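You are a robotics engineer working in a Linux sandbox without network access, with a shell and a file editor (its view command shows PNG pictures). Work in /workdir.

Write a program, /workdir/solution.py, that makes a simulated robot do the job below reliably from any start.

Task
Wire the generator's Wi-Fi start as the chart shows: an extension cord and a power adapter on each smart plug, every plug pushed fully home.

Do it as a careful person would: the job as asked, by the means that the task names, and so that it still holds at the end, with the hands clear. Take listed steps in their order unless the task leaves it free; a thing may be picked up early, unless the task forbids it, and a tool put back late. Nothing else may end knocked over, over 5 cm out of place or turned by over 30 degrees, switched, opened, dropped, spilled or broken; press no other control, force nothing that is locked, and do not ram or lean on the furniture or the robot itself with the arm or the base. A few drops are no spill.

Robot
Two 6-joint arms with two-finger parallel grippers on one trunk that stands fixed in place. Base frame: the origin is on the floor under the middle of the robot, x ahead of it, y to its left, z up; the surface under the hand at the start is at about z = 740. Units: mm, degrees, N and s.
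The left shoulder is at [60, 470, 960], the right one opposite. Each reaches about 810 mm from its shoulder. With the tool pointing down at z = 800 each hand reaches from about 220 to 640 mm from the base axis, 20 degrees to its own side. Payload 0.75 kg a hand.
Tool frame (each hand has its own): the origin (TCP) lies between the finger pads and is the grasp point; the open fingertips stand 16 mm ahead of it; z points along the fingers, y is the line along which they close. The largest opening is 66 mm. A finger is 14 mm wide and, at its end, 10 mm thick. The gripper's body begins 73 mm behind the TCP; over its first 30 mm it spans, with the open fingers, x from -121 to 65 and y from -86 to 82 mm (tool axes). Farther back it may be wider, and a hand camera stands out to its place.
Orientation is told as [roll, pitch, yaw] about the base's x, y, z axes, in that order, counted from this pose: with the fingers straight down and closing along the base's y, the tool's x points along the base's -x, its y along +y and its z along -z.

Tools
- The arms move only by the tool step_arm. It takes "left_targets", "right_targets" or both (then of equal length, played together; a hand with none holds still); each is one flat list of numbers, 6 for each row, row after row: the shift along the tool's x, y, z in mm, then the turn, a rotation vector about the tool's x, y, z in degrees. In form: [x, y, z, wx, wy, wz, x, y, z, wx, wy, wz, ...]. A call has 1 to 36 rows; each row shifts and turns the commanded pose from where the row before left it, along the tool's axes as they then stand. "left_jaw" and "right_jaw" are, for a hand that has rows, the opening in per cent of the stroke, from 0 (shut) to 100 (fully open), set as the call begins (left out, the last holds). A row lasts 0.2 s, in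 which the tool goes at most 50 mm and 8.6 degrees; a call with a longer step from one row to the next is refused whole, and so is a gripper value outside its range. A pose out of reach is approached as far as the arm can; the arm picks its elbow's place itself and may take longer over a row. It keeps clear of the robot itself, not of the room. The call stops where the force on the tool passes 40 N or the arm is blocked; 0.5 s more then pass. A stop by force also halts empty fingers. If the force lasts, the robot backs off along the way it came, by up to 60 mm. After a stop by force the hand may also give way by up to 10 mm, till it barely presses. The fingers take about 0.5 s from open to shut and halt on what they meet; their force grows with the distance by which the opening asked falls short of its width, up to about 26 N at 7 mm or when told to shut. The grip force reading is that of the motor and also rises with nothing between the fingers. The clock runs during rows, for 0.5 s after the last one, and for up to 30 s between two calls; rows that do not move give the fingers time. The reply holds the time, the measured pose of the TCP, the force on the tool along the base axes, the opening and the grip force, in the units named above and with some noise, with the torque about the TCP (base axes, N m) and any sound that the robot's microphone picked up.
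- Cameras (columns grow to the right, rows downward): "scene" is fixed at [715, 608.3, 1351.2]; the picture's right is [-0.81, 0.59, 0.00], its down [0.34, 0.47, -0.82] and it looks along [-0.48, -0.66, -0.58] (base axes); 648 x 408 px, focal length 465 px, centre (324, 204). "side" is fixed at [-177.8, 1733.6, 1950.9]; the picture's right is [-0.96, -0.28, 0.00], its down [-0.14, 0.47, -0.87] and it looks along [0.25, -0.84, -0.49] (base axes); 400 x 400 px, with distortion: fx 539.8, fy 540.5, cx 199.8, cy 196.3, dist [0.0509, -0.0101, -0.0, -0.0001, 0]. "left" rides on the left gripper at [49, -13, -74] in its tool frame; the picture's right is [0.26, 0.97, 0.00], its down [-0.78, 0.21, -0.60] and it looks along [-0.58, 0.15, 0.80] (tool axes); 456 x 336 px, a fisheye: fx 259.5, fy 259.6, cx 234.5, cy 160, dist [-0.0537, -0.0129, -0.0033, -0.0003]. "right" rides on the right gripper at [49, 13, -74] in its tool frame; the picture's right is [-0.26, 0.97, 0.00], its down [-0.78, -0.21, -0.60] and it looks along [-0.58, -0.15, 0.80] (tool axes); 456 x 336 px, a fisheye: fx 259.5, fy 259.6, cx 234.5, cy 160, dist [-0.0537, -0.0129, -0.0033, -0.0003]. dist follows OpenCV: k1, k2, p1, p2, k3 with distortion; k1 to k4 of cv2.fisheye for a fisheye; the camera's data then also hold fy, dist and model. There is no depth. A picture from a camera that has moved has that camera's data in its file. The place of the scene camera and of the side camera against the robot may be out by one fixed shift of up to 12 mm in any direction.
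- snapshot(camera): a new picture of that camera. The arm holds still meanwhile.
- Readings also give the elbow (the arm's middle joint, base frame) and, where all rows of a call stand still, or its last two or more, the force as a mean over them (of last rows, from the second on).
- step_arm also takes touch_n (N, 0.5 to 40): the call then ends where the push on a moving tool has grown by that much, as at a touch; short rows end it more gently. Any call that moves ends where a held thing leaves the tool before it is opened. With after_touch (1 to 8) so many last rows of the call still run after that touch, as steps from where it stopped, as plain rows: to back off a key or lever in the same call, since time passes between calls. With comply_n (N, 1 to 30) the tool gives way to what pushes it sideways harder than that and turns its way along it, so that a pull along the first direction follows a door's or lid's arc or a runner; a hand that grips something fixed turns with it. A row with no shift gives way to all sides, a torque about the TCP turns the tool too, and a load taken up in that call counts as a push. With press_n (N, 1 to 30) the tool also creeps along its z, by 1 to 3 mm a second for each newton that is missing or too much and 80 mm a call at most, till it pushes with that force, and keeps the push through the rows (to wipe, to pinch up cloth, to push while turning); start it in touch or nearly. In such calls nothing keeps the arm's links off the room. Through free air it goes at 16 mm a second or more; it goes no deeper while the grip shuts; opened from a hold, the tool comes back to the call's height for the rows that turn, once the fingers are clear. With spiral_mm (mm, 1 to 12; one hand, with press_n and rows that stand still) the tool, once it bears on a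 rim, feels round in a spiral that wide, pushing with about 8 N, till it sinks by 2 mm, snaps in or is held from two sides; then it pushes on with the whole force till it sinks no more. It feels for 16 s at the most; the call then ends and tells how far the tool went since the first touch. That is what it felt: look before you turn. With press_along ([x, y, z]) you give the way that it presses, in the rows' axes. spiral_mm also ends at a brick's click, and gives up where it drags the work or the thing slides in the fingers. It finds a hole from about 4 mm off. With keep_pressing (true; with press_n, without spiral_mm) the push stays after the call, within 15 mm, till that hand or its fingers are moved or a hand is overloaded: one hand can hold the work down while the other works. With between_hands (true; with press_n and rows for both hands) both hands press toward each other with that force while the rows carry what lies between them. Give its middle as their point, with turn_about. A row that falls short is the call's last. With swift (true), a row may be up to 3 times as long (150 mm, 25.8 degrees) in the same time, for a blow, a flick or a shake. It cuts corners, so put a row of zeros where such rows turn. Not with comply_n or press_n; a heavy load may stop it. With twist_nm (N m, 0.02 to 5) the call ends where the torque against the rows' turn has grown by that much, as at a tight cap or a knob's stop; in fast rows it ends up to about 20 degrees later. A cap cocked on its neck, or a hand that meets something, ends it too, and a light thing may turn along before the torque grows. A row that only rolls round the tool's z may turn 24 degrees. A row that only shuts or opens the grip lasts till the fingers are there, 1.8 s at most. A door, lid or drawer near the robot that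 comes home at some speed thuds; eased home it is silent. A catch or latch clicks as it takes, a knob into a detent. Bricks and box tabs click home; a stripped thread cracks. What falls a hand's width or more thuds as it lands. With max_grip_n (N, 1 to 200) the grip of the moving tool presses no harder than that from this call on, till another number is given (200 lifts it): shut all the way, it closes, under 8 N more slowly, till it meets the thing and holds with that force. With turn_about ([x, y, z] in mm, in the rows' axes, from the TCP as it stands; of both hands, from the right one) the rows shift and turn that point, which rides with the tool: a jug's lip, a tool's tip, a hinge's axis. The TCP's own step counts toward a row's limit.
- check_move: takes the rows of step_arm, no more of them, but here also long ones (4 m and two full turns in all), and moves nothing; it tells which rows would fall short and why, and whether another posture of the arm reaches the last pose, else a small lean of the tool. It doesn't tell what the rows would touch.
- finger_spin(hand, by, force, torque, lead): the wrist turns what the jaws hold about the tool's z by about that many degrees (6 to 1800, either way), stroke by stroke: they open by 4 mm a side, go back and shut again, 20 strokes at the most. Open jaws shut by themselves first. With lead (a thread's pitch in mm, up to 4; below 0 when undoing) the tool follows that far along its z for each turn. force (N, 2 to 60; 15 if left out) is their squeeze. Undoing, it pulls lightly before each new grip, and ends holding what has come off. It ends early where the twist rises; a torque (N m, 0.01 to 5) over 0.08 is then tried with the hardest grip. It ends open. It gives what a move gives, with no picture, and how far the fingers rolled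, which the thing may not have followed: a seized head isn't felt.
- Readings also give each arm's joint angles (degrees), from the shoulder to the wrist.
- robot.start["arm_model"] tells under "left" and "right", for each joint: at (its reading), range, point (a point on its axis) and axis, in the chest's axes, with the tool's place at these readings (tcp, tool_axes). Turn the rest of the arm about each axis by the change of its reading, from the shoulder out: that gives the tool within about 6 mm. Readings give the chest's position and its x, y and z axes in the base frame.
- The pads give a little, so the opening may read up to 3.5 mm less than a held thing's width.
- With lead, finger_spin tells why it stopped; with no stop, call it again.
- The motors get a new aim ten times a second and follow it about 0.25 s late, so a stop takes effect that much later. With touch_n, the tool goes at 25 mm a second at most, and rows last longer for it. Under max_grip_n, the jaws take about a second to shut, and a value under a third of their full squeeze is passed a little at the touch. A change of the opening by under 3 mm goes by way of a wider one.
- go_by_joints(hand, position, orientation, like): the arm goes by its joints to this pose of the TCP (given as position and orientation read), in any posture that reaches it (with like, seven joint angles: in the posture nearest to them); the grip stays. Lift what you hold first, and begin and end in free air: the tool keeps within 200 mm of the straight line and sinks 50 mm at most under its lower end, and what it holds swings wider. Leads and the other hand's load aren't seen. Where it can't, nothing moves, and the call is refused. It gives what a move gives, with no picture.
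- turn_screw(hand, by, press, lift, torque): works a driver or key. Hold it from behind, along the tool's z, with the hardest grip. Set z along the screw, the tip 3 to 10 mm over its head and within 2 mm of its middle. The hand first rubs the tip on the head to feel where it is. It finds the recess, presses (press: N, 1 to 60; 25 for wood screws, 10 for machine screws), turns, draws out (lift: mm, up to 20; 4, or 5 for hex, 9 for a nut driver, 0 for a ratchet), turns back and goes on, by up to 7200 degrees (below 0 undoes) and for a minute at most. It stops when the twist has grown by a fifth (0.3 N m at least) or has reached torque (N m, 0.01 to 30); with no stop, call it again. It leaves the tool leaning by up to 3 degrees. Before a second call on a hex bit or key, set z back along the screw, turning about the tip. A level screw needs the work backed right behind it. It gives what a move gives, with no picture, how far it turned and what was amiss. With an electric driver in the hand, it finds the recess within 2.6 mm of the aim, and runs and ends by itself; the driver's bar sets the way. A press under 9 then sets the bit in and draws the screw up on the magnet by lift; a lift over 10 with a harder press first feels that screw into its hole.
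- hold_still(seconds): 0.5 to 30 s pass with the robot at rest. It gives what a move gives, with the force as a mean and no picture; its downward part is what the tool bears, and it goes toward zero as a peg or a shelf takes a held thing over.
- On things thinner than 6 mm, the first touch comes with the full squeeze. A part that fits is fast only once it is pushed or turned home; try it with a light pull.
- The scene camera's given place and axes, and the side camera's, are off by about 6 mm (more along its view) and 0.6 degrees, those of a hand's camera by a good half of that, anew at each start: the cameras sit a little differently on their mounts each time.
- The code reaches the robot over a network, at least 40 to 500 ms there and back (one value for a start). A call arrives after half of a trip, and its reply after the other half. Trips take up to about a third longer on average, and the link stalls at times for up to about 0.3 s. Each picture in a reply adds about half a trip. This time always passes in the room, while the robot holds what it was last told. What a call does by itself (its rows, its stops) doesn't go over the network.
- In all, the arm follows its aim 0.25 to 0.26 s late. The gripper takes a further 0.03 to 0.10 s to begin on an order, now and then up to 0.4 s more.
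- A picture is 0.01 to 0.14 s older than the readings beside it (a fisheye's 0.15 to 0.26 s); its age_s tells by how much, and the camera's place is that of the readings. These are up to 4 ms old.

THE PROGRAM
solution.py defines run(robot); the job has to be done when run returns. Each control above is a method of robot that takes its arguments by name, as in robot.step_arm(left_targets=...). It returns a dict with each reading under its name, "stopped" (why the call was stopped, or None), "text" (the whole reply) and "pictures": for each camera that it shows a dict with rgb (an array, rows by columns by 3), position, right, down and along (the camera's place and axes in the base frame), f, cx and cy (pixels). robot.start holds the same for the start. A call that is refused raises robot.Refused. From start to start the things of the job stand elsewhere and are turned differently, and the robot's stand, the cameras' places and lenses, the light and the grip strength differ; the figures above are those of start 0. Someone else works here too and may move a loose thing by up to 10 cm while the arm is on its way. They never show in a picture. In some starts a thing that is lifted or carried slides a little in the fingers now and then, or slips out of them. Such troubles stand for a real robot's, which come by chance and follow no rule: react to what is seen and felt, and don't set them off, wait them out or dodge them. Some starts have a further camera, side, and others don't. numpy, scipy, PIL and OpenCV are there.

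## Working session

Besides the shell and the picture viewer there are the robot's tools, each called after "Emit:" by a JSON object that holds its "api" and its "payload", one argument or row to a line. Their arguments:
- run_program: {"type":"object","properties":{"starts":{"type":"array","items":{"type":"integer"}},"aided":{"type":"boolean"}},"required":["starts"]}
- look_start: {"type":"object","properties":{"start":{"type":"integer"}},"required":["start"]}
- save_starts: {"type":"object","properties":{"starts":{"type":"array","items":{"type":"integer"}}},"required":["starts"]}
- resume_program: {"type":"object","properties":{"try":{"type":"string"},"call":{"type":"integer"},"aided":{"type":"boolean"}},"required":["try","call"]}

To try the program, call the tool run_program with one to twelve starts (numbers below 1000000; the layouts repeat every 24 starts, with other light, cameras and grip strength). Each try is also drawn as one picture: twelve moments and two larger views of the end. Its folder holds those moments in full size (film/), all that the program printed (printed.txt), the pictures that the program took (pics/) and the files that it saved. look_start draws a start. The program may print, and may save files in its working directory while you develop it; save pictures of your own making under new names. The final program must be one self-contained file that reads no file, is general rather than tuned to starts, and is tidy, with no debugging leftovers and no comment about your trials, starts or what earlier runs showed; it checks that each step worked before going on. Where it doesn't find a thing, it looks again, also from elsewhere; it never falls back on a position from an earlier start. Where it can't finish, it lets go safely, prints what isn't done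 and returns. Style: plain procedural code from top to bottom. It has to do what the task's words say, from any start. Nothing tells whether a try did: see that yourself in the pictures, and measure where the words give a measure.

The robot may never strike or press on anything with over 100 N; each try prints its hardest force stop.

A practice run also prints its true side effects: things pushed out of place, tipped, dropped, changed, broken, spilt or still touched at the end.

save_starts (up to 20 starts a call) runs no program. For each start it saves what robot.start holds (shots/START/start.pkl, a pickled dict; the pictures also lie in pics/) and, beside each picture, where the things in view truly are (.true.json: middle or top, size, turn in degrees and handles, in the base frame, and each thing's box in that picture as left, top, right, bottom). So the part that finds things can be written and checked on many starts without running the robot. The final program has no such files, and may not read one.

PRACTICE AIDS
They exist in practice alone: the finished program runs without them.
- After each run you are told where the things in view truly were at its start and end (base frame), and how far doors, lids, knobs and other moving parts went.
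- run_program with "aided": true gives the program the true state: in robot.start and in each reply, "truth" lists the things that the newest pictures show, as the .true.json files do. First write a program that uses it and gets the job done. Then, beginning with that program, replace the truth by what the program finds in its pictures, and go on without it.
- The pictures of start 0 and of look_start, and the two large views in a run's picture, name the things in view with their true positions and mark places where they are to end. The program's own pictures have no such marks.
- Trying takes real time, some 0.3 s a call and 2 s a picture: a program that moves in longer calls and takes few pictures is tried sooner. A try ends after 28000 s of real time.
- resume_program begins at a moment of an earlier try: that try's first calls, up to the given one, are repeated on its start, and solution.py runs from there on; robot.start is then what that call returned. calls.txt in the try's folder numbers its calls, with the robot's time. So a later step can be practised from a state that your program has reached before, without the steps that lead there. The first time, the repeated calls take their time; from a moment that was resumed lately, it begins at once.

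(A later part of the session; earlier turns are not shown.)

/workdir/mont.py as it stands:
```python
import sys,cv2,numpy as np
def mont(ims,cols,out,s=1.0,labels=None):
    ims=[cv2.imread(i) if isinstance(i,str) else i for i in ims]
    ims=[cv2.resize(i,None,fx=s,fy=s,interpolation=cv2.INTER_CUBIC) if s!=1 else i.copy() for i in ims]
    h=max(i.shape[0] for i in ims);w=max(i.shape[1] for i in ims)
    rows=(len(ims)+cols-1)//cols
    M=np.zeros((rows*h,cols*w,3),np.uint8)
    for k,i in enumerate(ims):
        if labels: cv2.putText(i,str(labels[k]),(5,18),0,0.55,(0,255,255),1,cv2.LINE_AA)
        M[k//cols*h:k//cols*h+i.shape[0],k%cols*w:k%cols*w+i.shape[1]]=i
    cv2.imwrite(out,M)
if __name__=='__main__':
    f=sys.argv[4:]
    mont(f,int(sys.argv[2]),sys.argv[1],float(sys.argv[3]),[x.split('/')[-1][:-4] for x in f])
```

```bash
cd /workdir; cat src/d_detect.py; cat hook.py; cat tr.sh; cat ed.py; cat show.py; cat off.py; cat mk.sh; cat t.py; ls; ls tries 2>/dev/null | tail -20
```

```text
# ---------------------------------------------------------------- finding shapes on the bench

BENCH = 740.
CELL = 3.
GRID = np.stack(np.meshgrid(np.arange(150, 801, CELL), np.arange(-600, 541, CELL), indexing='ij'), -1)


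def materials(view):
    """For each material, where the picture shows it."""
    if 'materials' not in view:
        r, g, b = cv2.split(np.log(cv2.GaussianBlur(view['rgb'], (0, 0), .6) + .05))
        warm, sunny, light = r - g, g - b, (r + g + b) / 3
        greenish = (sunny - warm > .22) & (warm < -.08) & (sunny > .02)
        plain = (abs(warm) < .16) & (abs(sunny) < .2) & (warm + sunny > -.24)
        view['materials'] = {
            'orange': (warm > .1) & (sunny > .25), 'red': (warm > .22) & (sunny < .25),
            'green': greenish & (g > -.1), 'moss': greenish & (g < .3), 'white': plain & (light > .15),
            'black': (light < -.75) & ~greenish | plain & (light < .25),
            'card': (abs(warm - .03) < .1) & (abs(sunny - .12) < .17) & (light > -.15),
            'bench': (warm + sunny < -.24) & (sunny < -.05) & (light > -.75)}
    return view['materials']


def plan_view(view, material, height):
    """A map of the plane at this height: 1 where it shows the material, -1 where not, 0 where it is out of sight."""
    if height not in view['maps']:
        seen = carry(inverse(view['camera']), np.dstack([GRID, np.full(GRID.shape[:2], BENCH + height)]))
        pixels = project(view, seen)
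        view['maps'][height] = pixels, (sample(view['masked'], pixels) == 0) & (seen[..., 2] > 30)
    pixels, shown = view['maps'][height]
    return np.int8(shown) * (2 * np.int8(sample(np.uint8(materials(view)[material]), pixels)) - 1)


def tally(view, shape, yaws):
    """How well the shape's spots agree with the picture, from -1 to 1, for each yaw and cell of the grid."""
    pad = int(max(length(point) for point, _, _ in shape['spots']) / CELL) + 2
    planes = {key: np.pad(plan_view(view, key[0], key[1] + shape['rest']), pad)
              for key in {(material, point[2]) for point, material, _ in shape['spots']}}
    scores = np.zeros((len(yaws), *GRID.shape[:2]), np.int8)
    for score, yaw in zip(scores, yaws):
        R = turn((0, 0, yaw))
        for point, material, sign in shape['spots']:
            i, j = np.round((R @ point)[:2] / CELL).astype(int) + pad
            score += sign * planes[material, point[2]][i:i + score.shape[0], j:j + score.shape[1]]
    return scores / np.float32(len(shape['spots']))


def candidates(view, shape, count):
    """Poses in which the shape may lie, by its colours."""
    yaws = np.arange(0, 360, 10)
    scores = tally(view, shape, yaws)
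    for _ in range(count):
        k, i, j = np.unravel_index(np.argmax(scores), scores.shape)
        if scores[k, i, j] < .4:
            return
        yield pose((*GRID[i, j], BENCH + shape['rest']), (0, 0, yaws[k]))
        scores[np.arange(k - 4, k + 5) % len(yaws), max(i - 7, 0):i + 8, max(j - 7, 0):j + 8] = 0


def colour_share(view, shape, T, sign=1):
    """The share of the shape's visible spots of this sign that agree with the picture."""
    chosen = [spot for spot in shape['spots'] if spot[2] == sign and spot[1] != 'bench']
    pixels = project(view, carry(T, np.reshape([point for point, _, _ in chosen], (-1, 3))))
    cols, rows = np.clip(np.round(pixels).astype(int), 0, np.subtract(view['masked'].shape[::-1], 1)).T
    agree = [materials(view)[material][row, col] == (sign > 0)
             for (_, material, _), row, col in zip(chosen, rows, cols) if not view['masked'][row, col]]
    return np.mean(agree) if agree else float(sign < 0)


def refine(view, shape, guess, radius, spread, turns=((0, 0, 0),), covering=()):
    """The best fit of a shape near a guess in the base frame, searched within a radius in pixels."""
    start = inverse(view['camera']) @ guess
    covering = view['covering'] + list(covering)
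    poses = [start @ pose(rotation=vector) for vector in turns]
    if radius:
        poses = search(view, shape, poses, radius, covering, keep=2)
    fits = [fit(view, shape, T, spread, covering) for T in poses]
    best = max(fits, key=lambda found: found['match'], default={'T': start, 'match': 0., 'share': 0.})
    return {**best, 'view': view}


def seen_pose(found):
    return found['view']['camera'] @ found['T']


def grounded(shape, found):
    """A sighting's pose, slid along the line of sight toward the bench by as much as its distance may be wrong."""
    T = seen_pose(found)
    sight = middle(shape, T) - found['view']['camera'][:3, 3]
    height = middle(shape, T)[2] - BENCH - shape['rest']
    return pose(sight * np.clip(height / max(-sight[2], 1), -.04, .025)) @ T


def middle(shape, T):
    return carry(T, shape['solids'][0][0].mean(0) * (1, 1, 0))


def prong_match(found):
    """From -1 to 1: whether a pair of prongs shows in front of a cord's end."""
    covering = found['view']['covering'] + covers(SHAPES['green socket'], found['T'])
    match, share = edge_equations(found['view'], {'solids': BLADES, 'marks': []}, found['T'], covering, 1.)[2:]
    return np.clip((match - .3) * 4, -1, 1) * share


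def detect(view, shape, round_shape, expected):
    """Fits of the shape where it is expected or its colours suggest it. A round shape may lie on its side or askew."""
    turns = [(roll, 0, yaw) for yaw in (-8, 0, 8) for roll in ((0, 90) if round_shape else (0,))]
    spread = (12, 12, 12, 10, 6, 12) if round_shape else (12, 12, 12, 3, 3, 12)
    about_face = pose(middle(shape, np.eye(4)) * (2, 2, 0), (0, 0, 180))
    results = []
    for guess in [*expected, *candidates(view, shape, 5)]:
        found = refine(view, shape, guess, 8, spread, turns)
        if found['match'] > .45 and not round_shape:
            found = max(found, refine(view, shape, seen_pose(found) @ about_face, 0, spread), key=lambda f: f['match'])
        if found['match'] > .5 and found['share'] > .55 and colour_share(view, shape, found['T']) > .55:
            sight = seen_pose(found)[:3, 3] - view['camera'][:3, 3]
            steep = min(1, -sight[2] / length(sight) + .2)
            apart = min(1, colour_share(view, shape, found['T'], -1) + .25)
            results.append({**found, 'quality': found['match'] * found['share'] ** .5 * steep * apart})
    return results


# ================= development hook
import pickle, time, sys, traceback
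np.set_printoptions(precision=1, suppress=True, linewidth=200)
DEV = {'call': 0, 'depth': 0, 'log': [], 'quiet': 0, 'out': open('trace.txt', 'w', buffering=1), 't0': time.time(), 'states': {}}
def note(*a): print('%4d %5.0f' % (DEV['call'], ROBOT['reply']['time'] if ROBOT else 0), ' ' * DEV['depth'], *a, file=DEV['out'])
class Spy:
    def __init__(s, r): s.r, s.start, s.Refused = r, r.start, r.Refused
    def snapshot(s, **k):
        r = s.r.snapshot(**k); DEV['call'] += 1; DEV['truth'] = r.get('truth'); return r
    def step_arm(s, **k):
        r = s.r.step_arm(**k); DEV['call'] += 1
        extra = [l for l in r['text'].split('\n') if not l.startswith(('time', 'left_', 'right_', 'chest', 'left joints', 'right joints', 'truth', 'stops so far'))]
        if extra: note('TEXT', extra)
        if DEV.get('loud'):
            ROBOT['reply'] = r
            note('   ', *[f"{h[0]} p{tool_now(h)[:3,3]} F{np.array(r[h+'_force'])} o{r[h+'_opening']}" for h in SIDE if h + '_targets' in k])
        return r
def brief(v):
    if isinstance(v, Grasp): return 'G(%s f%d s%d t%d)' % (v.point, v.facing, v.swing, v.tilt)
    if isinstance(v, np.ndarray) and v.shape == (4, 4): return '%s/%.0f' % (v[:3, 3].round(), heading(v))
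    return str(v) if isinstance(v, (str, int, bool, float, np.ndarray)) else '.'
def traced(name, loud=False, after=None):
    f = globals()[name]
    def g(*a, **k):
        note(name, *map(brief, a)); DEV['depth'] += 1; was = DEV.get('loud'); DEV['loud'] = loud or was
        try:
            r = f(*a, **k)
            if after: after(r, *a)
            return r
        except Trouble as t:
            if not hasattr(t, 'told'): note('TROUBLE', t); t.told = True
            raise
        finally: DEV['depth'] -= 1; DEV['loud'] = was
    globals()[name] = g
def plain_arms(): return pickle.loads(pickle.dumps({h: {**a, 'hold': tuple(a.get('hold') or ())} for h, a in ARMS.items()}))
def overlay(view, shape, T, cov):
    e = outline(view, shape, T, cov, spacing=2.5)
    if len(e['pixels']):
        m, c = find_edges(view, e, 1.); view['entry']['dots'].append((np.float32(e['pixels']), (c > .3) & (abs(m) < 1)))
_look, _refine, _fit_pair, _detect = look, refine, fit_pair, detect
def look(hand, picture=None):
    view = _look(hand, picture); f = sys._getframe(1)
    tag = f.f_back.f_code.co_name if f.f_code.co_name[0] == '<' else f.f_code.co_name
    view['entry'] = {'call': DEV['call'], 'hand': hand, 'tag': tag, 'dots': [], 'joints': view['joints'], 'camera': view['camera'], 'truth': DEV.get('truth'),
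                     'arms': plain_arms(), 'reply': {k: v for k, v in ROBOT['reply'].items() if k not in ('pictures', 'truth', 'arm_model')}, 'places': dict(PLACES), 'seats': dict(SEATS)}
    DEV['log'].append(view['entry']); return view
def detect(view, shape, *r):
    DEV['quiet'] += 1; R = _detect(view, shape, *r); DEV['quiet'] -= 1
    for f in R: overlay(view, shape, f['T'], view['covering'])
    return R
def refine(view, shape, guess, *a, **k):
    f = _refine(view, shape, guess, *a, **k)
    if not DEV['quiet']:
        if view['entry']['tag'] != 'measure': overlay(view, shape, f['T'], view['covering'])
        note('fit m%.2f sh%.2f' % (f['match'], f['share']), 'd', offset(inverse(guess) @ seen_pose(f)))
    return f
def fit_pair(views, shapes, poses, priors, spreads, *a):
    P, m = _fit_pair(views, shapes, poses, priors, spreads, *a)
    for k, v in enumerate(views):
        own = P[k + 1]; oth = own @ (inverse(P[0]) if k else P[0])
        overlay(v, shapes[k], own, v['covering'] + (covers(shapes[1 - k], oth) if len(views) > 1 else [])); overlay(v, shapes[1 - k], oth, v['covering'] + covers(shapes[k], own))
        v['entry']['pair'] = (poses, priors, P)
    note('pair', np.round(m, 2).tolist(), 'dX', offset(inverse(priors[0]) @ P[0]), 'slip', *[offset(inverse(a) @ b) for a, b in zip(priors[1:], P[1:])])
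    return P, m
_measure = measure
def measure(hand, host, link, *a):
    link = _measure(hand, host, link, *a); home = anchor(host) @ link @ DEV['seat']
    note('tips', prong_tips(hand, home), 'ang', angles(inverse(home) @ held_pose(hand)))
    return link
_insert = insert
def insert(hand, host, seat):
    DEV['seat'] = seat; return _insert(hand, host, seat)
def checkpoint(*a):
    DEV['states'][DEV['call']] = pickle.dumps((PLACES, SEATS, plain_arms())); note('checkpoint')
def restore(robot, folder, call):
    D = pickle.load(open(f'/workdir/runs/{folder}/log.pkl', 'rb'))
    P, S, A = pickle.loads(D['states'][call]) if call in D['states'] else [(l['places'], l['seats'], l['arms']) for l in D['log'] if l['call'] == call][0]
    for a in A.values(): a['hold'] = a['hold'] and Grasp(*a['hold'])
    PLACES.update(P); SEATS.update(S); ARMS.update(A); DEV['call'] = call
    ROBOT.update(robot=robot, reply=robot.start, snapped=False)
for n in ('recover', 'find', 'fetch', 'put_down', 'let_go', 'park', 'lay_down', 'sight', 'enter', 'within_reach', 'stand_by'): traced(n)
for n in ('plug_into_box', 'join', 'pick', 'insert'): traced(n, after=checkpoint)
traced('push_home', True)
traced('survey', after=lambda r, *a: (note(r, ARMS['left']['bias'], ARMS['right']['bias'], *[f'{n} {brief(T)}' for n, T in PLACES.items()]), checkpoint()))
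traced('take', after=lambda r, h, *a: note('opening', opening_now(h)))
traced('glance'); traced('meeting', after=lambda r, *a: note('meet', brief(r[1]), brief(r[2])))
traced('check_grasp', after=lambda r, h, *a: note('pads', carry(inverse(ARMS[h]['grasp']), (0, 0, 8)), 'lean %.0f' % np.degrees(np.arcsin(ARMS[h]['grasp'][2, 0]))))
_run_up = run_up
def run_up(hand, T, *d):
    _run_up(hand, T, *d); note('run_up miss', offset(inverse(T) @ tool_now(hand)))
_grip, _onward = grip, onward
def onward(hand, T): DEV['goal'] = T; return _onward(hand, T)
def grip(hand, opening):
    if opening == 0: note('before shutting: miss (base)', tool_now(hand)[:3, 3] - DEV['goal'][:3, 3], 'F', np.array(ROBOT['reply'][hand + '_force']))
    _grip(hand, opening)
def developing(f):
    def g(robot):
        try: f(Spy(robot))
        except Exception: print(traceback.format_exc()[-900:])
        finally:
            note('end: real %.0f s, cpu %.0f s, mem %d' % (time.time() - DEV['t0'], time.process_time(), __import__('resource').getrusage(0).ru_maxrss / 1000))
            pickle.dump({'log': DEV['log'], 'states': DEV['states']}, open('log.pkl', 'wb'))
    return g
#!/bin/bash
# tr.sh RUN FROM TO
awk -v a=$2 -v b=$3 '$1>=a && $1<=b' /workdir/runs/$1/trace.txt | grep -v "checkpoint\| sight \|within_reach\|check_grasp" | sed 's/  */ /g; s/\[ /[/g; s/ \]/]/g; s/-0\. /0 /g; s/\. / /g' | cut -d' ' -f2,4- | cut -c1-${4:-150}
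def edit(name,*pairs):
    p='/workdir/'+name if '.' in name else __import__('glob').glob(f'/workdir/src/{name}_*.py')[0]; s=open(p).read()
    for a,b in zip(pairs[::2],pairs[1::2]):
        assert s.count(a)==1,(p,s.count(a),a); s=s.replace(a,b)
    open(p,'w').write(s)
import sys,pickle,glob,cv2,numpy as np
from mont import mont
# show.py RUN calls|tags [scale] [cols] [crop x0 y0 x1 y1]
d=glob.glob('/workdir/runs/'+sys.argv[1])[0]; L=pickle.load(open(d+'/log.pkl','rb'))['log']
sel=eval(sys.argv[2]); s=float(sys.argv[3]) if len(sys.argv)>3 else 1.
box=eval(sys.argv[4]) if len(sys.argv)>4 else (0,0,456,336); dots=len(sys.argv)<6
ims=[];lab=[]
F={h:sorted(glob.glob(f'{d}/pics/*_{h}.png'),key=lambda f:int(f.split('/')[-1].split('_')[0]))[L[0]['tag']!='begin' and glob.glob(f'{d}/pics/000_{h}.png')!=[]:] for h in ('left','right')}
for l in L:
    f=[F[l['hand']].pop(0)] if F[l['hand']] else []
    if l['call'] in sel or l['tag'] in sel:
        if not f: continue
        im=(255*(cv2.imread(f[0])/255)**.8).astype('uint8'); im=cv2.resize(im,None,fx=s,fy=s,interpolation=cv2.INTER_CUBIC)
        for P,good in l['dots']*dots:
            for p,g in zip(P,good): cv2.circle(im,tuple(np.round(((p+.5)*s-.5)*16).astype(int)),10 if s<2 else 14,(0,255,255) if g else (255,0,255),-1,cv2.LINE_AA,4)
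        x0,y0,x1,y1=[int(v*s) for v in box]; ims.append(im[y0:y1,x0:x1].copy()); lab.append(f"{l['call']} {l['hand'][0]} {l['tag']}")
mont(ims,min(len(ims),int(1850/ims[0].shape[1])),'/workdir/v/a.png',1,lab)
import pickle,json,glob,time,sys,types
exec(''.join(open(f).read() for f in sorted(glob.glob('/workdir/src/*.py'))))
exec(open('/workdir/devviz.py').read())
from mont import mont
np.set_printoptions(precision=2, suppress=True, linewidth=170)
NAME={'short orange cord socket':'orange socket','short orange cord plug':'orange plug','short green cord socket':'green socket','short green cord plug':'green plug','power adapter':'adapter','barrel plug':'barrel','green taped smart plug':'green smart plug','red taped smart plug':'red smart plug'}
def truth_pose(t):
    n=t['name']; c=np.array(t['centre'],float)
    if 'smart' in n: return pose(c,(0,0,t['yaw']-90))@pose((10.9,-5.1,0))
    d=10.5 if 'barrel' in n else 15.8 if 'adapter' in n else 25.8 if 'socket' in n else 18.2
    return pose(c,(0,0,t['yaw']+90))@pose((d,0,0))
def truths(s):
    TR={}
    for k in (s%24,s%24+24):
        for f in glob.glob(f'/workdir/shots/{k}/pics/*.true.json') if k==s or s>39 else []:
            for t in json.load(open(f))['things']: TR[t['name'],tuple(t['centre'])]=t
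    return list(TR.values())
def fake(s):
    return begin(types.SimpleNamespace(start=pickle.load(open(f'/workdir/shots/{s}/start.pkl','rb'))))
def errors(s):
    out={}
    for n,W in PLACES.items():
        C=[truth_pose(t) for t in truths(s) if NAME.get(t['name'])==kind_of(n)]
        if C: T=min(C,key=lambda T:length(T[:3,3]-W[:3,3])); out[n]=np.r_[W[:3,3]-T[:3,3],wrap(heading(W)-heading(T))].round(1)
    return out
def layouts(): return {**pickle.load(open('/workdir/lay0.pkl','rb')),**pickle.load(open('/workdir/lay1.pkl','rb'))}
def topview(P,sc=.42,extra=()):
    im=np.full((int(620*sc),int(1050*sc),3),235,np.uint8); px=lambda p:np.int32(np.c_[(500-p[:,1])*sc,(800-p[:,0])*sc])
    for n,T in P.items():
        col=(0,140,255) if 'orange' in n else (0,0,255) if 'red' in n else (0,140,0) if 'green' in n else (0,0,0) if ' ' in n else (150,150,150)
        for sol,m in SHAPES[kind_of(n)]['solids']: cv2.fillConvexPoly(im,cv2.convexHull(px(carry(T,sol))),col)
    for pts,col in extra:
        for p in px(pts): cv2.circle(im,tuple(p),1,col,-1)
    cv2.rectangle(im,(0,0),im.shape[1::-1],(0,0,0)); return im
def runlog(run):
    d=glob.glob('/workdir/runs/'+run)[0]; L=pickle.load(open(d+'/log.pkl','rb'))['log']
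    F={h:sorted(glob.glob(f'{d}/pics/*_{h}.png'),key=lambda f:int(f.split('/')[-1].split('_')[0]))[L[0]['tag']!='begin' and glob.glob(f'{d}/pics/000_{h}.png')!=[]:] for h in SIDE}
    for l in L: l['file']=F[l['hand']].pop(0) if F[l['hand']] else None
    return L
def picture(l):
    p=json.load(open(l['file'][:-3]+'json')); p['rgb']=cv2.imread(l['file'])[...,::-1]; return p
def revisit(l,arms=True):
    ROBOT['reply']=l['reply']
    if arms:
        ARMS.update(pickle.loads(pickle.dumps(l['arms']))); PLACES.clear(); PLACES.update(l['places']); SEATS.clear(); SEATS.update(l['seats'])
        for a in ARMS.values(): a['hold']=a['hold'] and Grasp(*a['hold'])
    return look(l['hand'],picture(l))
#!/bin/bash
# no arguments: the final program; else the sources with the given development files
cd /workdir; cat src/*.py "$@" > solution.py; python3 -m py_compile solution.py
ROUNDS = 1
run = developing(run)
__pycache__
a1.py
a2.py
a3.py
crop.py
det0.pkl
det1.pkl
dev0.py
dev1.py
dev_arm.py
devviz.py
e16.py
e17.py
e18.py
e19.py
ed.py
fits0.pkl
hook.py
lay0.pkl
lay1.pkl
mk.sh
mont.py
off.py
old
pics
runs
s1.py
s10.py
s11.py
s12.py
s13.py
s14.py
s15.py
s16.py
s17.py
s18.py
s2.py
s3.py
s4.py
s5.py
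s6.py
s7.py
s8.py
s9.py
shots
show.py
solution.py
src
start0
t.py
tr.sh
v
```

```bash
cd /workdir; cat s18.py; cat s16.py; cat s15.py; cat s13.py
```

```text
exec(open('off.py').read())
np.set_printoptions(precision=1,suppress=True,linewidth=200,sign=' ')
S=pickle.load(open('/tmp/joins.pkl','rb')); fake(0); logs={}
for run,c,ok,last in S:
    L=logs.setdefault(run,None) or runlog(run); logs[run]=L
    i=[k for k,l in enumerate(L) if l['call']==c][0]; a,b=L[i],L[i+1]
    views=[revisit(a),revisit(b)]; hand='right'; host=ARMS['left']['holds']; link=ARMS['left']['grasp']
    shapes = [shape_of(ARMS[hand]['holds']), shape_of(host)]
    priors = ([inverse(held_pose(hand)) @ anchor(host) @ link]+ [inverse(ARMS[looker]['mount']) @ ARMS[looker]['grasp'] for looker in ('right','left')])
    out=[]; t0=time.time()
    for dx in (0,-4,4):
        P,m=fit_pair(views,shapes,[pose((dx,0,0))@priors[0]]+priors[1:],priors,[(4,3,3,1.5,1.5,1.5)]+[(1,1,1,2,2,2)]*2)
        k=inverse(views[0]['camera']@P[1])@views[1]['camera']@P[2]
        out.append('%s %.2f %.2f'%((offset(inverse(k)@P[0])-last*ok)[:3],m[1],m[3]))
    print(run[1:3],run[9:],c,'' if ok else 'FAIL','|'.join(out))
print(time.time()-t0)
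exec(open('off.py').read())
L=layouts(); fake(0)
TOOL={}; row=[]
PARK={h:leaning((330, 330 * SIDE[h], 930), -90 * SIDE[h], 35) for h in SIDE}
def tool_now(h): return TOOL[h]
def opening_now(h): return ARMS[h]['hold'].width if ARMS[h]['holds'] else 66
def travel(h,T,*a,**k): TOOL[h]=T
def find(*a): pass
def glance(*a,**k): pass
def relax(*a): pass
def check_grasp(*a): pass
def insert(hand,host,seat): TOOL[hand]=backed_off(hand,anchor(host)@next((ARMS[h]['grasp'] for h in holders(host)),PLACES[host])@seat,0)
def take(h,n,g,working):
    TOOL[h]=grasp_pose(n,PLACES[n],g); ARMS[h].update(holds=n,grasp=inverse(grasp_pose(n,PLACES[n],g._replace(swing=0)))@PLACES[n],hold=g._replace(swing=0))
    if not working: row.append('fetch %s %s'%(h[0],n))
    elif grasp_ease(h,n,PLACES[n],g,obstacles([n]))<=0: row.append('nudge '+n)
def put_down(h,T):
    n=ARMS[h]['holds']; d=length(T[:2,3]-PLACES[n][:2,3])
    if d>50: row.append('(%s by %d)'%(n,d))
    note_place(n,T); ARMS[h]['holds']=None
def let_go(h): ARMS[h]['holds']=None
_m=meeting
def meeting(host,seat):
    r=_m(host,seat); T=r[1]@ARMS['left']['grasp']; d=T[:3,3]-PLACES[host][:3,3]
    if 'socket' in host and (length(d[:2])>70 or d[2]>65): row.append('meet %s %s'%(host,d.round()))
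    return r
ims=[]
for s in eval(sys.argv[1]):
    t0=time.time()
    PLACES.clear(); SEATS.clear(); PLACES.update(L[s][0]); PLACES.setdefault('outlet',pose((0,522,.7))@PLACES['relay']); row.clear(); TOOL.update(PARK)
    for a in ARMS.values(): a['holds']=None
    a=topview(PLACES,.3)
    jobs = {f'{label} barrel': (plug_into_box, f'{label} barrel', 'relay', label) for label in ('START', 'STOP')}
    chains = [('START', 'green', 'green smart plug'), ('STOP', 'orange', 'red smart plug')]
    for label, colour, smart in chains:
        jobs[f'{label} adapter'] = (join, smart, 180, f'{label} adapter', pose((-37.1, 0, 0)))
        jobs[f'{colour} socket'] = (join, f'{colour} socket', 0, smart, pose(rotation=(0, 0, 180)))
    for label, colour, _ in chains[::-1]:
        jobs[f'{colour} plug'] = (plug_into_box, f'{colour} plug', 'outlet', label)
    for n,(j,*r) in jobs.items():
        try: j(*r)
        except Trouble as t:
            row.append('**%s**'%t)
            for x in ARMS.values(): x['holds']=None
        TOOL.update(PARK)
    print(s,'%.0fs'%(time.time()-t0),'; '.join(row).replace(' smart plug','S').replace('orange','or'),flush=True)
    ims.append(np.vstack([a,topview(PLACES,.3)]))
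pickle.dump(ims,open('/tmp/ims%s.pkl'%sys.argv[2],'wb'))
exec(open('off.py').read())
for run in ('027_start0','027_start2','027_start3'):
    L=runlog(run); print(run)
    last={}
    for i,l in enumerate(L):
        for h in SIDE:
            a=l['arms'][h]; n=a['holds']
            if n and (h not in last or last[h][0]!=n):
                last[h]=(n,[],l['call'],np.degrees(np.arcsin(l['places'][n][2,0])),l['places'][n][2,3]-740,a['hold'][4])
            if n: last[h][1].append((round(np.degrees(np.arcsin(a['grasp'][2,0])),1),carry(inverse(a['grasp']),(0,0,8))[[0,2]].round(1)))
            if not n and h in last:
                n,v,c,p,z,t=last.pop(h); print('%4d %-17s lying pitch %5.1f z %.1f tilt %d'%(c,n,p,z,t),*['%s%s'%x for x in (v[:3]+v[5:6]+v[-1:])])
import re,glob,numpy as np
np.set_printoptions(precision=1,suppress=True,linewidth=200)
for f in sorted(glob.glob('runs/02[3-7]*/trace.txt')):
    last=None; ru=False; cur=None
    for l in open(f):
        w=l.split()
        if w[2]=='enter': print(f[5:15],w[0],w[3:5]); cur=1; last=None
        if w[2] in('push_home','TROUBLE'): cur=None
        if w[2]=='run_up': ru=True
        if w[2]=='tips' and cur:
            v=np.array(re.findall(r'\[(.*?)\]',l)[0].split(),float)
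            if not ru and last is not None: print('     ',last,'->',v,'drift',(v-last)[1:],'IN' if v[0]>1.4 else '')
            last=v; ru=False
```

```bash
cd /workdir; ls runs/028_start13 runs/028_start13/film; grep -n "TROUBLE\|plug_into_box\| join \|fetch\|meet\b\|put_down\|survey" runs/028_start13/trace.txt | sed 's/  */ /g' | cut -d: -f2- | cut -c1-140; grep -n "body" runs/028_start4/trace.txt | cut -c1-400
```

```text
runs/028_start13:
calls.txt
film
film.png
log.pkl
pics
printed.txt
solution.py
trace.txt

runs/028_start13/film:
00_0s.png
01_69s.png
02_139s.png
03_206s.png
04_329s.png
05_457s.png
06_711s.png
07_987s.png
08_1219s.png
09_1427s.png
10_1755s.png
11_2002s.png
 0 0 survey .
 18 95 plug_into_box START barrel relay START
 46 166 plug_into_box STOP barrel relay STOP
 48 173 fetch right STOP barrel . 0
 57 194 put_down right [ 500. -176. 746.]/90
 63 206 fetch right STOP barrel . 0
 70 222 put_down right [ 507. -170. 746.]/83
 99 282 join green smart plug 180 START adapter [-37. 0. 0.]/0
 126 344 meet [390. -43. 793.]/-90 [ 394. -127. 796.]/90
 153 392 put_down left [393. -29. 756.]/90
 157 400 join green socket 0 green smart plug [0. 0. 0.]/180
 183 457 meet [354. 151. 798.]/-122 [302. 87. 794.]/55
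 216 537 put_down right [320. 175. 756.]/54
 220 546 join red smart plug 180 STOP adapter [-37. 0. 0.]/0
 224 564 fetch left red smart plug . 0
 233 586 put_down left [524. 52. 756.]/95
 263 658 meet [491. -1. 796.]/-90 [496. -84. 797.]/90
 379 854 TROUBLE the STOP adapter does not enter the red smart plug
 381 859 put_down right [493. -32. 755.]/91
 382 862 TROUBLE stopped in row 7 (right hand): the arm was blocked; the commanded pose is now the measured one
 383 863 put_down right [478. -47. 755.]/91
 384 865 TROUBLE stopped in row 6 (right hand): the arm was blocked; the commanded pose is now the measured one
 385 867 put_down right [466. -60. 755.]/91
 386 869 TROUBLE stopped in row 6 (right hand): the arm was blocked; the commanded pose is now the measured one
 389 876 put_down left [361. -42. 756.]/87
 394 894 join red smart plug 180 STOP adapter [-37. 0. 0.]/0
 435 1021 TROUBLE the red smart plug is nowhere to be seen
 437 1030 put_down right [ 377. -245. 755.]/88
 443 1044 join red smart plug 180 STOP adapter [-37. 0. 0.]/0
 445 1049 fetch left red smart plug . 0
 457 1080 put_down right [ 326. -116. 756.]/86
 510 1237 TROUBLE the red smart plug is nowhere to be seen
 512 1245 put_down right [ 383. -249. 755.]/86
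 518 1258 join orange socket 0 red smart plug [0. 0. 0.]/180
 523 1269 fetch right red smart plug . 0
 554 1330 TROUBLE the hand does not settle over the orange socket
 556 1335 put_down right [ 308. -126. 756.]/88
 564 1356 join orange socket 0 red smart plug [0. 0. 0.]/180
 569 1368 fetch right red smart plug . 0
 604 1438 meet [451. 114. 798.]/-99 [429. 36. 797.]/78
 639 1511 put_down right [439. 81. 756.]/82
 643 1520 plug_into_box orange plug outlet STOP
 722 1682 TROUBLE the orange plug does not go home in the outlet
 724 1686 put_down left [452. 327. 750.]/121
 729 1707 plug_into_box orange plug outlet STOP
 737 1724 TROUBLE the orange plug is not where it was
 741 1734 plug_into_box orange plug outlet STOP
 761 1774 TROUBLE the hand does not settle over the orange plug
 765 1784 plug_into_box green plug outlet START
 767 1787 fetch left green plug . 0
 786 1829 TROUBLE something is in the way at the green plug
 791 1840 plug_into_box green plug outlet START
 793 1843 fetch left green plug . 0
 793 1843 fetch left green plug . 8
 804 1872 put_down left [265. 251. 750.]/-129
292: 219   467     TEXT ["right hand out of reach, approached as far as the arm can: row 5 (row 5: the arm would meet the robot's body; short by 7.0 mm and 0.0 degrees)"]
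```

View /workdir/runs/028_start13/film.png

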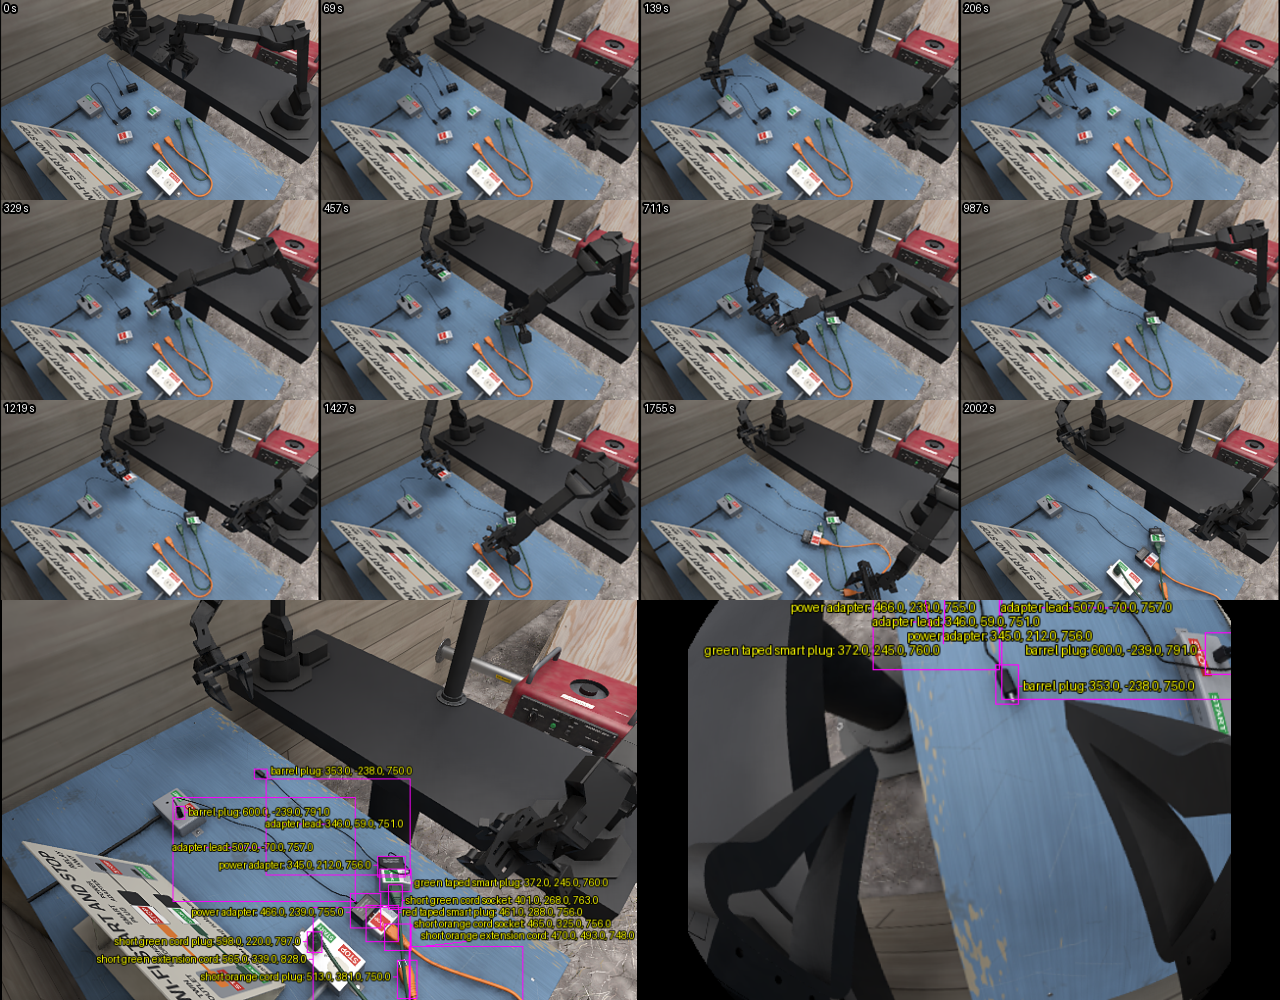

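```bash
cd /workdir; ./tr.sh 028_start4 205 225 170; cat runs/028_start13/printed.txt | tail -30; ./tr.sh 028_start13 643 725 150 | grep -v "run_up\|pair"
```

```text
205 l p[276.8 96.4 797.4] F[0.4 10.4 -0.3] o25.6 r p[273.2 52.1 794.6] F[-1 -15.9 1.1] o61.2
206 l p[276.4 97.5 796.4] F[-0.4 15.8 -0.9] o25.6 r p[272.3 54 793.9] F[0.4 -19.2 0.7] o61.2
207 TEXT ['heard: snap']
207 l p[276.5 96.8 797.] F[-2.6 19.5 -0.8] o25.6 r p[272.4 58.4 794.2] F[-0.9 -23.5 0.5] o61.2
208 l p[276.2 97.3 796.9] F[0.8 -1.3 1.6] o25.6 r p[272 59.2 794.2] F[0 0 -3.8] o61.2
210 pair [0.95, 0.64, 0.73, 0.96] dX [-0.3 -0.3 0 -0.2 -0.3 0.1] slip [0 0 -0.1 0.1 0.1 -0.] [0.1 0.1 0.1 0.1 -0.2 0.1]
210 tips [15.6 0.1 0.8] ang [-0.2 -0.5 -0.]
210 let_go left
212 glance left green plug [347.3 89.2 750.4]
215 park left
217 lay_down right
217 put_down right [277 82 756.]/90
219 TEXT ["right hand out of reach, approached as far as the arm can: row 5 (row 5: the arm would meet the robot's body; short by 7.0 mm and 0.0 degrees)"]
219 TROUBLE the arm fell short
219 recover
221 lay_down right
221 put_down right [264 58 756.]/104
223 let_go right
225 park right
Trouble: the STOP adapter does not enter the red smart plug.
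Trouble: stopped in row 7 (right hand): the arm was blocked; the commanded pose is now the measured one.
Trouble: stopped in row 6 (right hand): the arm was blocked; the commanded pose is now the measured one.
Trouble: stopped in row 6 (right hand): the arm was blocked; the commanded pose is now the measured one.
Trouble: the red smart plug is nowhere to be seen.
Trouble: the red smart plug is nowhere to be seen.
Trouble: the hand does not settle over the orange socket.
Trouble: the orange plug does not go home in the outlet.
Trouble: the orange plug is not where it was.
Trouble: the hand does not settle over the orange plug.
Trouble: something is in the way at the green plug.
Not plugged in: STOP adapter, orange plug.
643 plug_into_box orange plug outlet STOP
643 park right
644 pick left orange plug
644 find left orange plug
644 glance left orange plug [520.3 107.3 750.5] 0 200
646 take left orange plug G((-14, 0) f0 s5 t32) True
648 fit m0.93 sh1.00 d [0.1 1.1 1.3 0.4 -1.9 0.9]
650 fit m0.95 sh1.00 d [0.4 0.2 1.5 1.6 -1.1 0.1]
652 fit m0.93 sh1.00 d [-0.2 0.2 1.2 -1 -0.2 0.1]
654 fit m0.93 sh1.00 d [-0.1 0.4 1.3 0 -0.1 -0.1]
655 before shutting: miss (base) [-1 -2.5 1.7] F [-2.1 2.7 0.7]
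657 opening 25.8
658 fit m0.89 sh0.74 d [-3.4 -0.5 -0.6 -0.2 0.1 -1.9]
658 pads [-11.8 0.1 2.6] lean 32
659 insert left outlet [0 31 0.]/180
660 fit m0.46 sh0.74 d [-0.3 0.3 0.3 0.2 -0.4 0.7]
660 pads [-11.5 0 2.4] lean 32
662 fit m0.67 sh0.82 d [3.2 0.4 2.8 -0.5 -0.3 0.1]
662 tips [-0.8 14.2 13.4] ang [-0.2 -2.9 2.3]
662 enter left outlet [0 31 0.]/180 [606 246 781.]/-0
664 tips [-0.7 16.1 10.2] ang [0 -2.5 2.6]
666 tips [-0.3 9.2 7.6] ang [-0.8 -1.3 2.3]
668 tips [0.9 1.2 4.6] ang [-1 -0.9 1.2]
670 tips [1 -0.8 3.4] ang [-1.1 -1 0.9]
672 tips [1.3 0.8 4.1] ang [-0.9 -0.6 1.3]
674 tips [1.8 -1.1 2.3] ang [-0.5 -0.2 0.3]
676 tips [1.6 -2.6 2.3] ang [-0.6 -0.5 0.2]
678 tips [1.4 -1.5 2.7] ang [-0.5 -0.7 0.3]
680 tips [1.6 -0.7 2.7] ang [-0.3 -0.6 0.1]
682 tips [2 0.9 3.1] ang [0.1 -0.6 0.]
684 tips [1.7 0.2 3.1] ang [0 -0.4 0.1]
686 tips [1 0.7 2.1] ang [-0.1 -0.4 0.]
688 tips [0.9 -1.1 2.2] ang [-0.3 0 0.2]
690 tips [-0.8 0.1 1.5] ang [-0.1 -0.3 0.]
692 tips [2.1 3 1.3] ang [0.2 0 0.2]
692 push_home left outlet [0 31 0.]/180 [606 247 781.]/-0
693 l p[601.2 275.1 812.1] F[-1.6 0.2 6.1] o25.7
694 l p[601.2 275.3 812.1] F[-0.4 0.5 13.1] o25.7
695 l p[601 275.4 812.1] F[2.9 -0.5 14.3] o25.7
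696 l p[601.3 275.6 812.] F[-1.5 0 18.1] o25.7
697 l p[601.1 275.6 811.9] F[3.4 -0.9 20.3] o25.7
698 l p[601 275.7 811.9] F[3.1 -0.4 21.9] o25.7
699 l p[601 275.8 811.8] F[1.9 -0.2 25.4] o25.7
700 l p[600.2 275.9 811.8] F[2.6 0.1 28.5] o25.7
701 l p[600 274.9 812.1] F[2.1 -1.2 -0.2] o25.7
702 tips [2.1 3.6 1.9] ang [0.8 -0.1 0.3]
702 push_home left outlet [0 31 0.]/180 [606 246 781.]/-0
703 l p[600.3 275.3 812.] F[-4.7 1.1 6.7] o25.7
704 l p[600.9 275.6 811.8] F[0.6 -1.4 12.8] o25.7
705 l p[601.1 275.6 811.8] F[0.7 0.2 13.9] o25.7
706 l p[601 275.8 811.8] F[0.5 0.6 16.9] o25.7
707 l p[600.9 275.8 811.7] F[2.5 -0.1 21.3] o25.7
708 l p[600.8 275.9 811.7] F[2.2 -0.8 22.9] o25.7
709 l p[600.6 275.9 811.7] F[1.8 -0.5 25.1] o25.7
710 l p[600.4 276.1 811.7] F[3.2 -0.9 27.8] o25.7
711 l p[600.1 275 811.8] F[2.7 -0.2 0.4] o25.7
712 tips [2.2 3.7 1.7] ang [1.1 0 0.5]
712 push_home left outlet [0 31 0.]/180 [606 246 781.]/-0
713 l p[599.7 275.5 811.9] F[-3.5 0.3 5.7] o25.7
714 l p[599.9 275.8 811.8] F[-2.9 1.2 12.1] o25.7
715 l p[600.1 275.9 811.8] F[-4 0.3 14.7] o25.7
716 l p[600.1 276 811.8] F[-0.6 -0.5 15.5] o25.7
717 l p[600.2 276 811.8] F[1.2 1.1 18.4] o25.7
718 l p[600.3 276.1 811.7] F[-1.9 0.6 22.4] o25.7
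719 l p[600.1 276.2 811.8] F[2.2 -0.9 23.9] o25.7
720 l p[599.9 276.3 811.8] F[2.3 -0.4 26.6] o25.7
721 l p[599.5 275.5 811.9] F[3 -1.6 0.1] o25.7
722 tips [2.1 3.2 2.2] ang [1.2 -0.2 0.4]
722 TROUBLE the orange plug does not go home in the outlet
722 recover
723 park right
724 lay_down left
724 put_down left [452 327 750.]/121
```

```bash
cd /workdir; python3 -c "
import cv2,glob
from mont import mont
F=sorted(glob.glob('runs/028_start13/film/*.png'))[5:]
ims=[cv2.resize(cv2.imread(f)[100:380,100:500],None,fx=1.15,fy=1.15,interpolation=cv2.INTER_CUBIC) for f in F]
mont(ims,4,'/workdir/v/a.png',1,[f.split('/')[-1] for f in F])"
```

```text
(no output)
```

View /workdir/v/a.png

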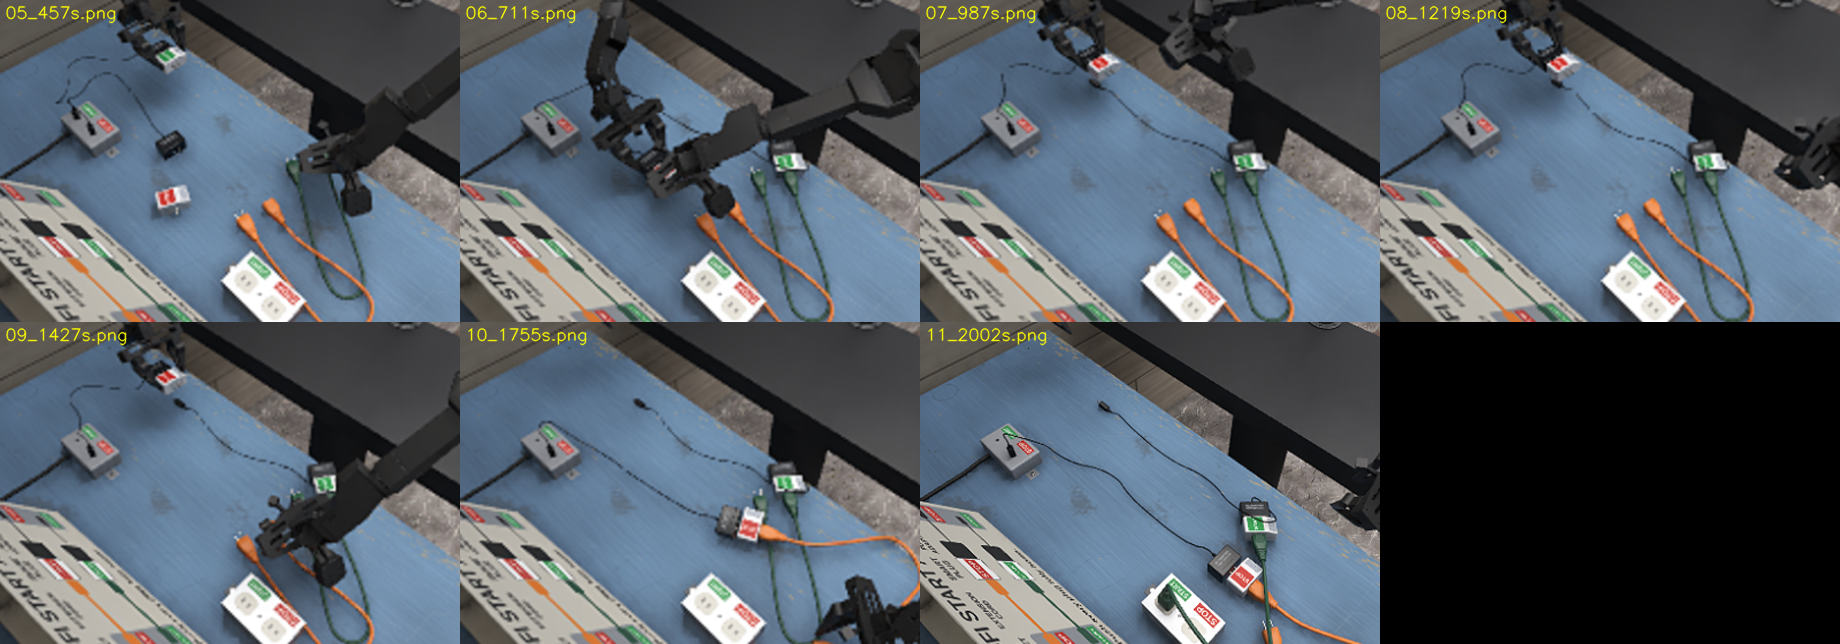

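```bash
cd /workdir; cat runs/02*/trace.txt | grep "TEXT" | sed 's/.*TEXT//' | sed 's/[0-9.]\+/N/g' | sort | uniq -c | sort -rn | cut -c1-200 | head -20; grep -n "heard" runs/028_start13/trace.txt | cut -c1-100; for r in 8 12 6 5; do echo $r; grep  "heard\|TROUBLE" runs/028_start$r/trace.txt | sed 's/  */ /g' | cut -c1-90 | tr '\n' ';'; echo; done
```

```text
     61  ['heard: snap']
      6  ['stopped in row N (right hand): the arm was blocked; the commanded pose is now the measured one']
      1  ['stopped in row N (right hand): the force on the tool passed its limit at N N (the readings are from after the stop); the commanded pose is now the measured one']
      1  ['stopped in row N (left hand): the force on the tool passed its limit at N N (the readings are from after the stop); the commanded pose is now the measured one']
      1  ['heard: pop']
      1  ["right hand out of reach, approached as far as the arm can: row N (row N: the arm would meet the robot's body; short by N mm and N degrees)"]
      1  ["left hand out of reach, approached as far as the arm can: row N (row N: the arm would meet the robot's body; short by N mm and N degrees)"]
45:  42   156     TEXT ['heard: snap']
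116:  95   273     TEXT ['heard: snap']
191: 147   378     TEXT ['heard: snap']
247: 187   470   TEXT ['heard: pop']
272: 206   502     TEXT ['heard: snap']
760: 631  1487     TEXT ['heard: snap']
1082: 859  1984     TEXT ['heard: snap']
8
 45 150 TEXT ['heard: snap']; 72 210 TEXT ['heard: snap']; 172 400 TROUBLE stopped in row 15 (right hand): the arm was blocked; the commanded pose i; 199 476 TROUBLE the green smart plug is not where it was; 228 545 TROUBLE the hand does not settle over the START adapter; 281 688 TROUBLE the hand does not settle over the green smart plug; 350 867 TROUBLE the hand does not settle over the green smart plug; 377 928 TROUBLE the hand does not settle over the green smart plug; 490 1160 TEXT ['heard: snap']; 549 1285 TEXT ['heard: snap']; 650 1514 TEXT ['heard: snap']; 710 1647 TEXT ['heard: snap'];
12
 43 161 TEXT ['heard: snap']; 87 261 TEXT ['heard: snap']; 174 433 TROUBLE the START adapter is not seen at the green smart plug; 233 563 TEXT ['heard: snap']; 235 570 TROUBLE the START adapter is not seen at the green smart plug; 238 579 TROUBLE stopped in row 7 (right hand): the arm was blocked; the commanded pose is; 240 583 TROUBLE stopped in row 7 (right hand): the arm was blocked; the commanded pose is; 273 674 TROUBLE the hand does not settle over the green smart plug; 283 704 TROUBLE the green smart plug is out of reach; 291 729 TROUBLE the green smart plug is out of reach; 299 754 TROUBLE the green smart plug is out of reach; 328 832 TROUBLE the red smart plug is not where it was; 402 982 TROUBLE stopped in row 13 (right hand): the force on the tool passed its limit at; 432 1061 TROUBLE the STOP adapter is not where it was; 463 1152 TROUBLE the hand does not settle over the red smart plug; 526 1317 TROUBLE stopped in row 1 (left hand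): the force on the tool passed its limit at ; 542 1356 TROUBLE the orange socket is not where it was; 590 1456 TROUBLE the orange plug is not seen in the fingers; 653 1586 TEXT ['heard: snap']; 695 1676 TEXT ['heard: snap'];
6
 46 145 TEXT ['heard: snap']; 79 205 TEXT ['heard: snap']; 157 332 TROUBLE the START adapter is not seen at the green smart plug; 234 472 TEXT ['heard: snap']; 299 584 TEXT ['heard: snap']; 380 740 TEXT ['heard: snap']; 445 855 TEXT ['heard: snap']; 485 934 TEXT ['heard: snap']; 513 986 TEXT ['heard: snap'];
5
 45 141 TEXT ['heard: snap']; 74 194 TEXT ['heard: snap']; 126 283 TEXT ['heard: snap']; 192 394 TEXT ['heard: snap']; 228 478 TROUBLE the hand does not settle over the red smart plug; 305 644 TEXT ['heard: snap']; 380 774 TEXT ['heard: snap']; 440 891 TEXT ['heard: snap']; 467 940 TROUBLE the green plug is not seen in the fingers; 484 970 TROUBLE the green plug is not seen in the fingers; 561 1102 TROUBLE the green plug does not enter the outlet;
```

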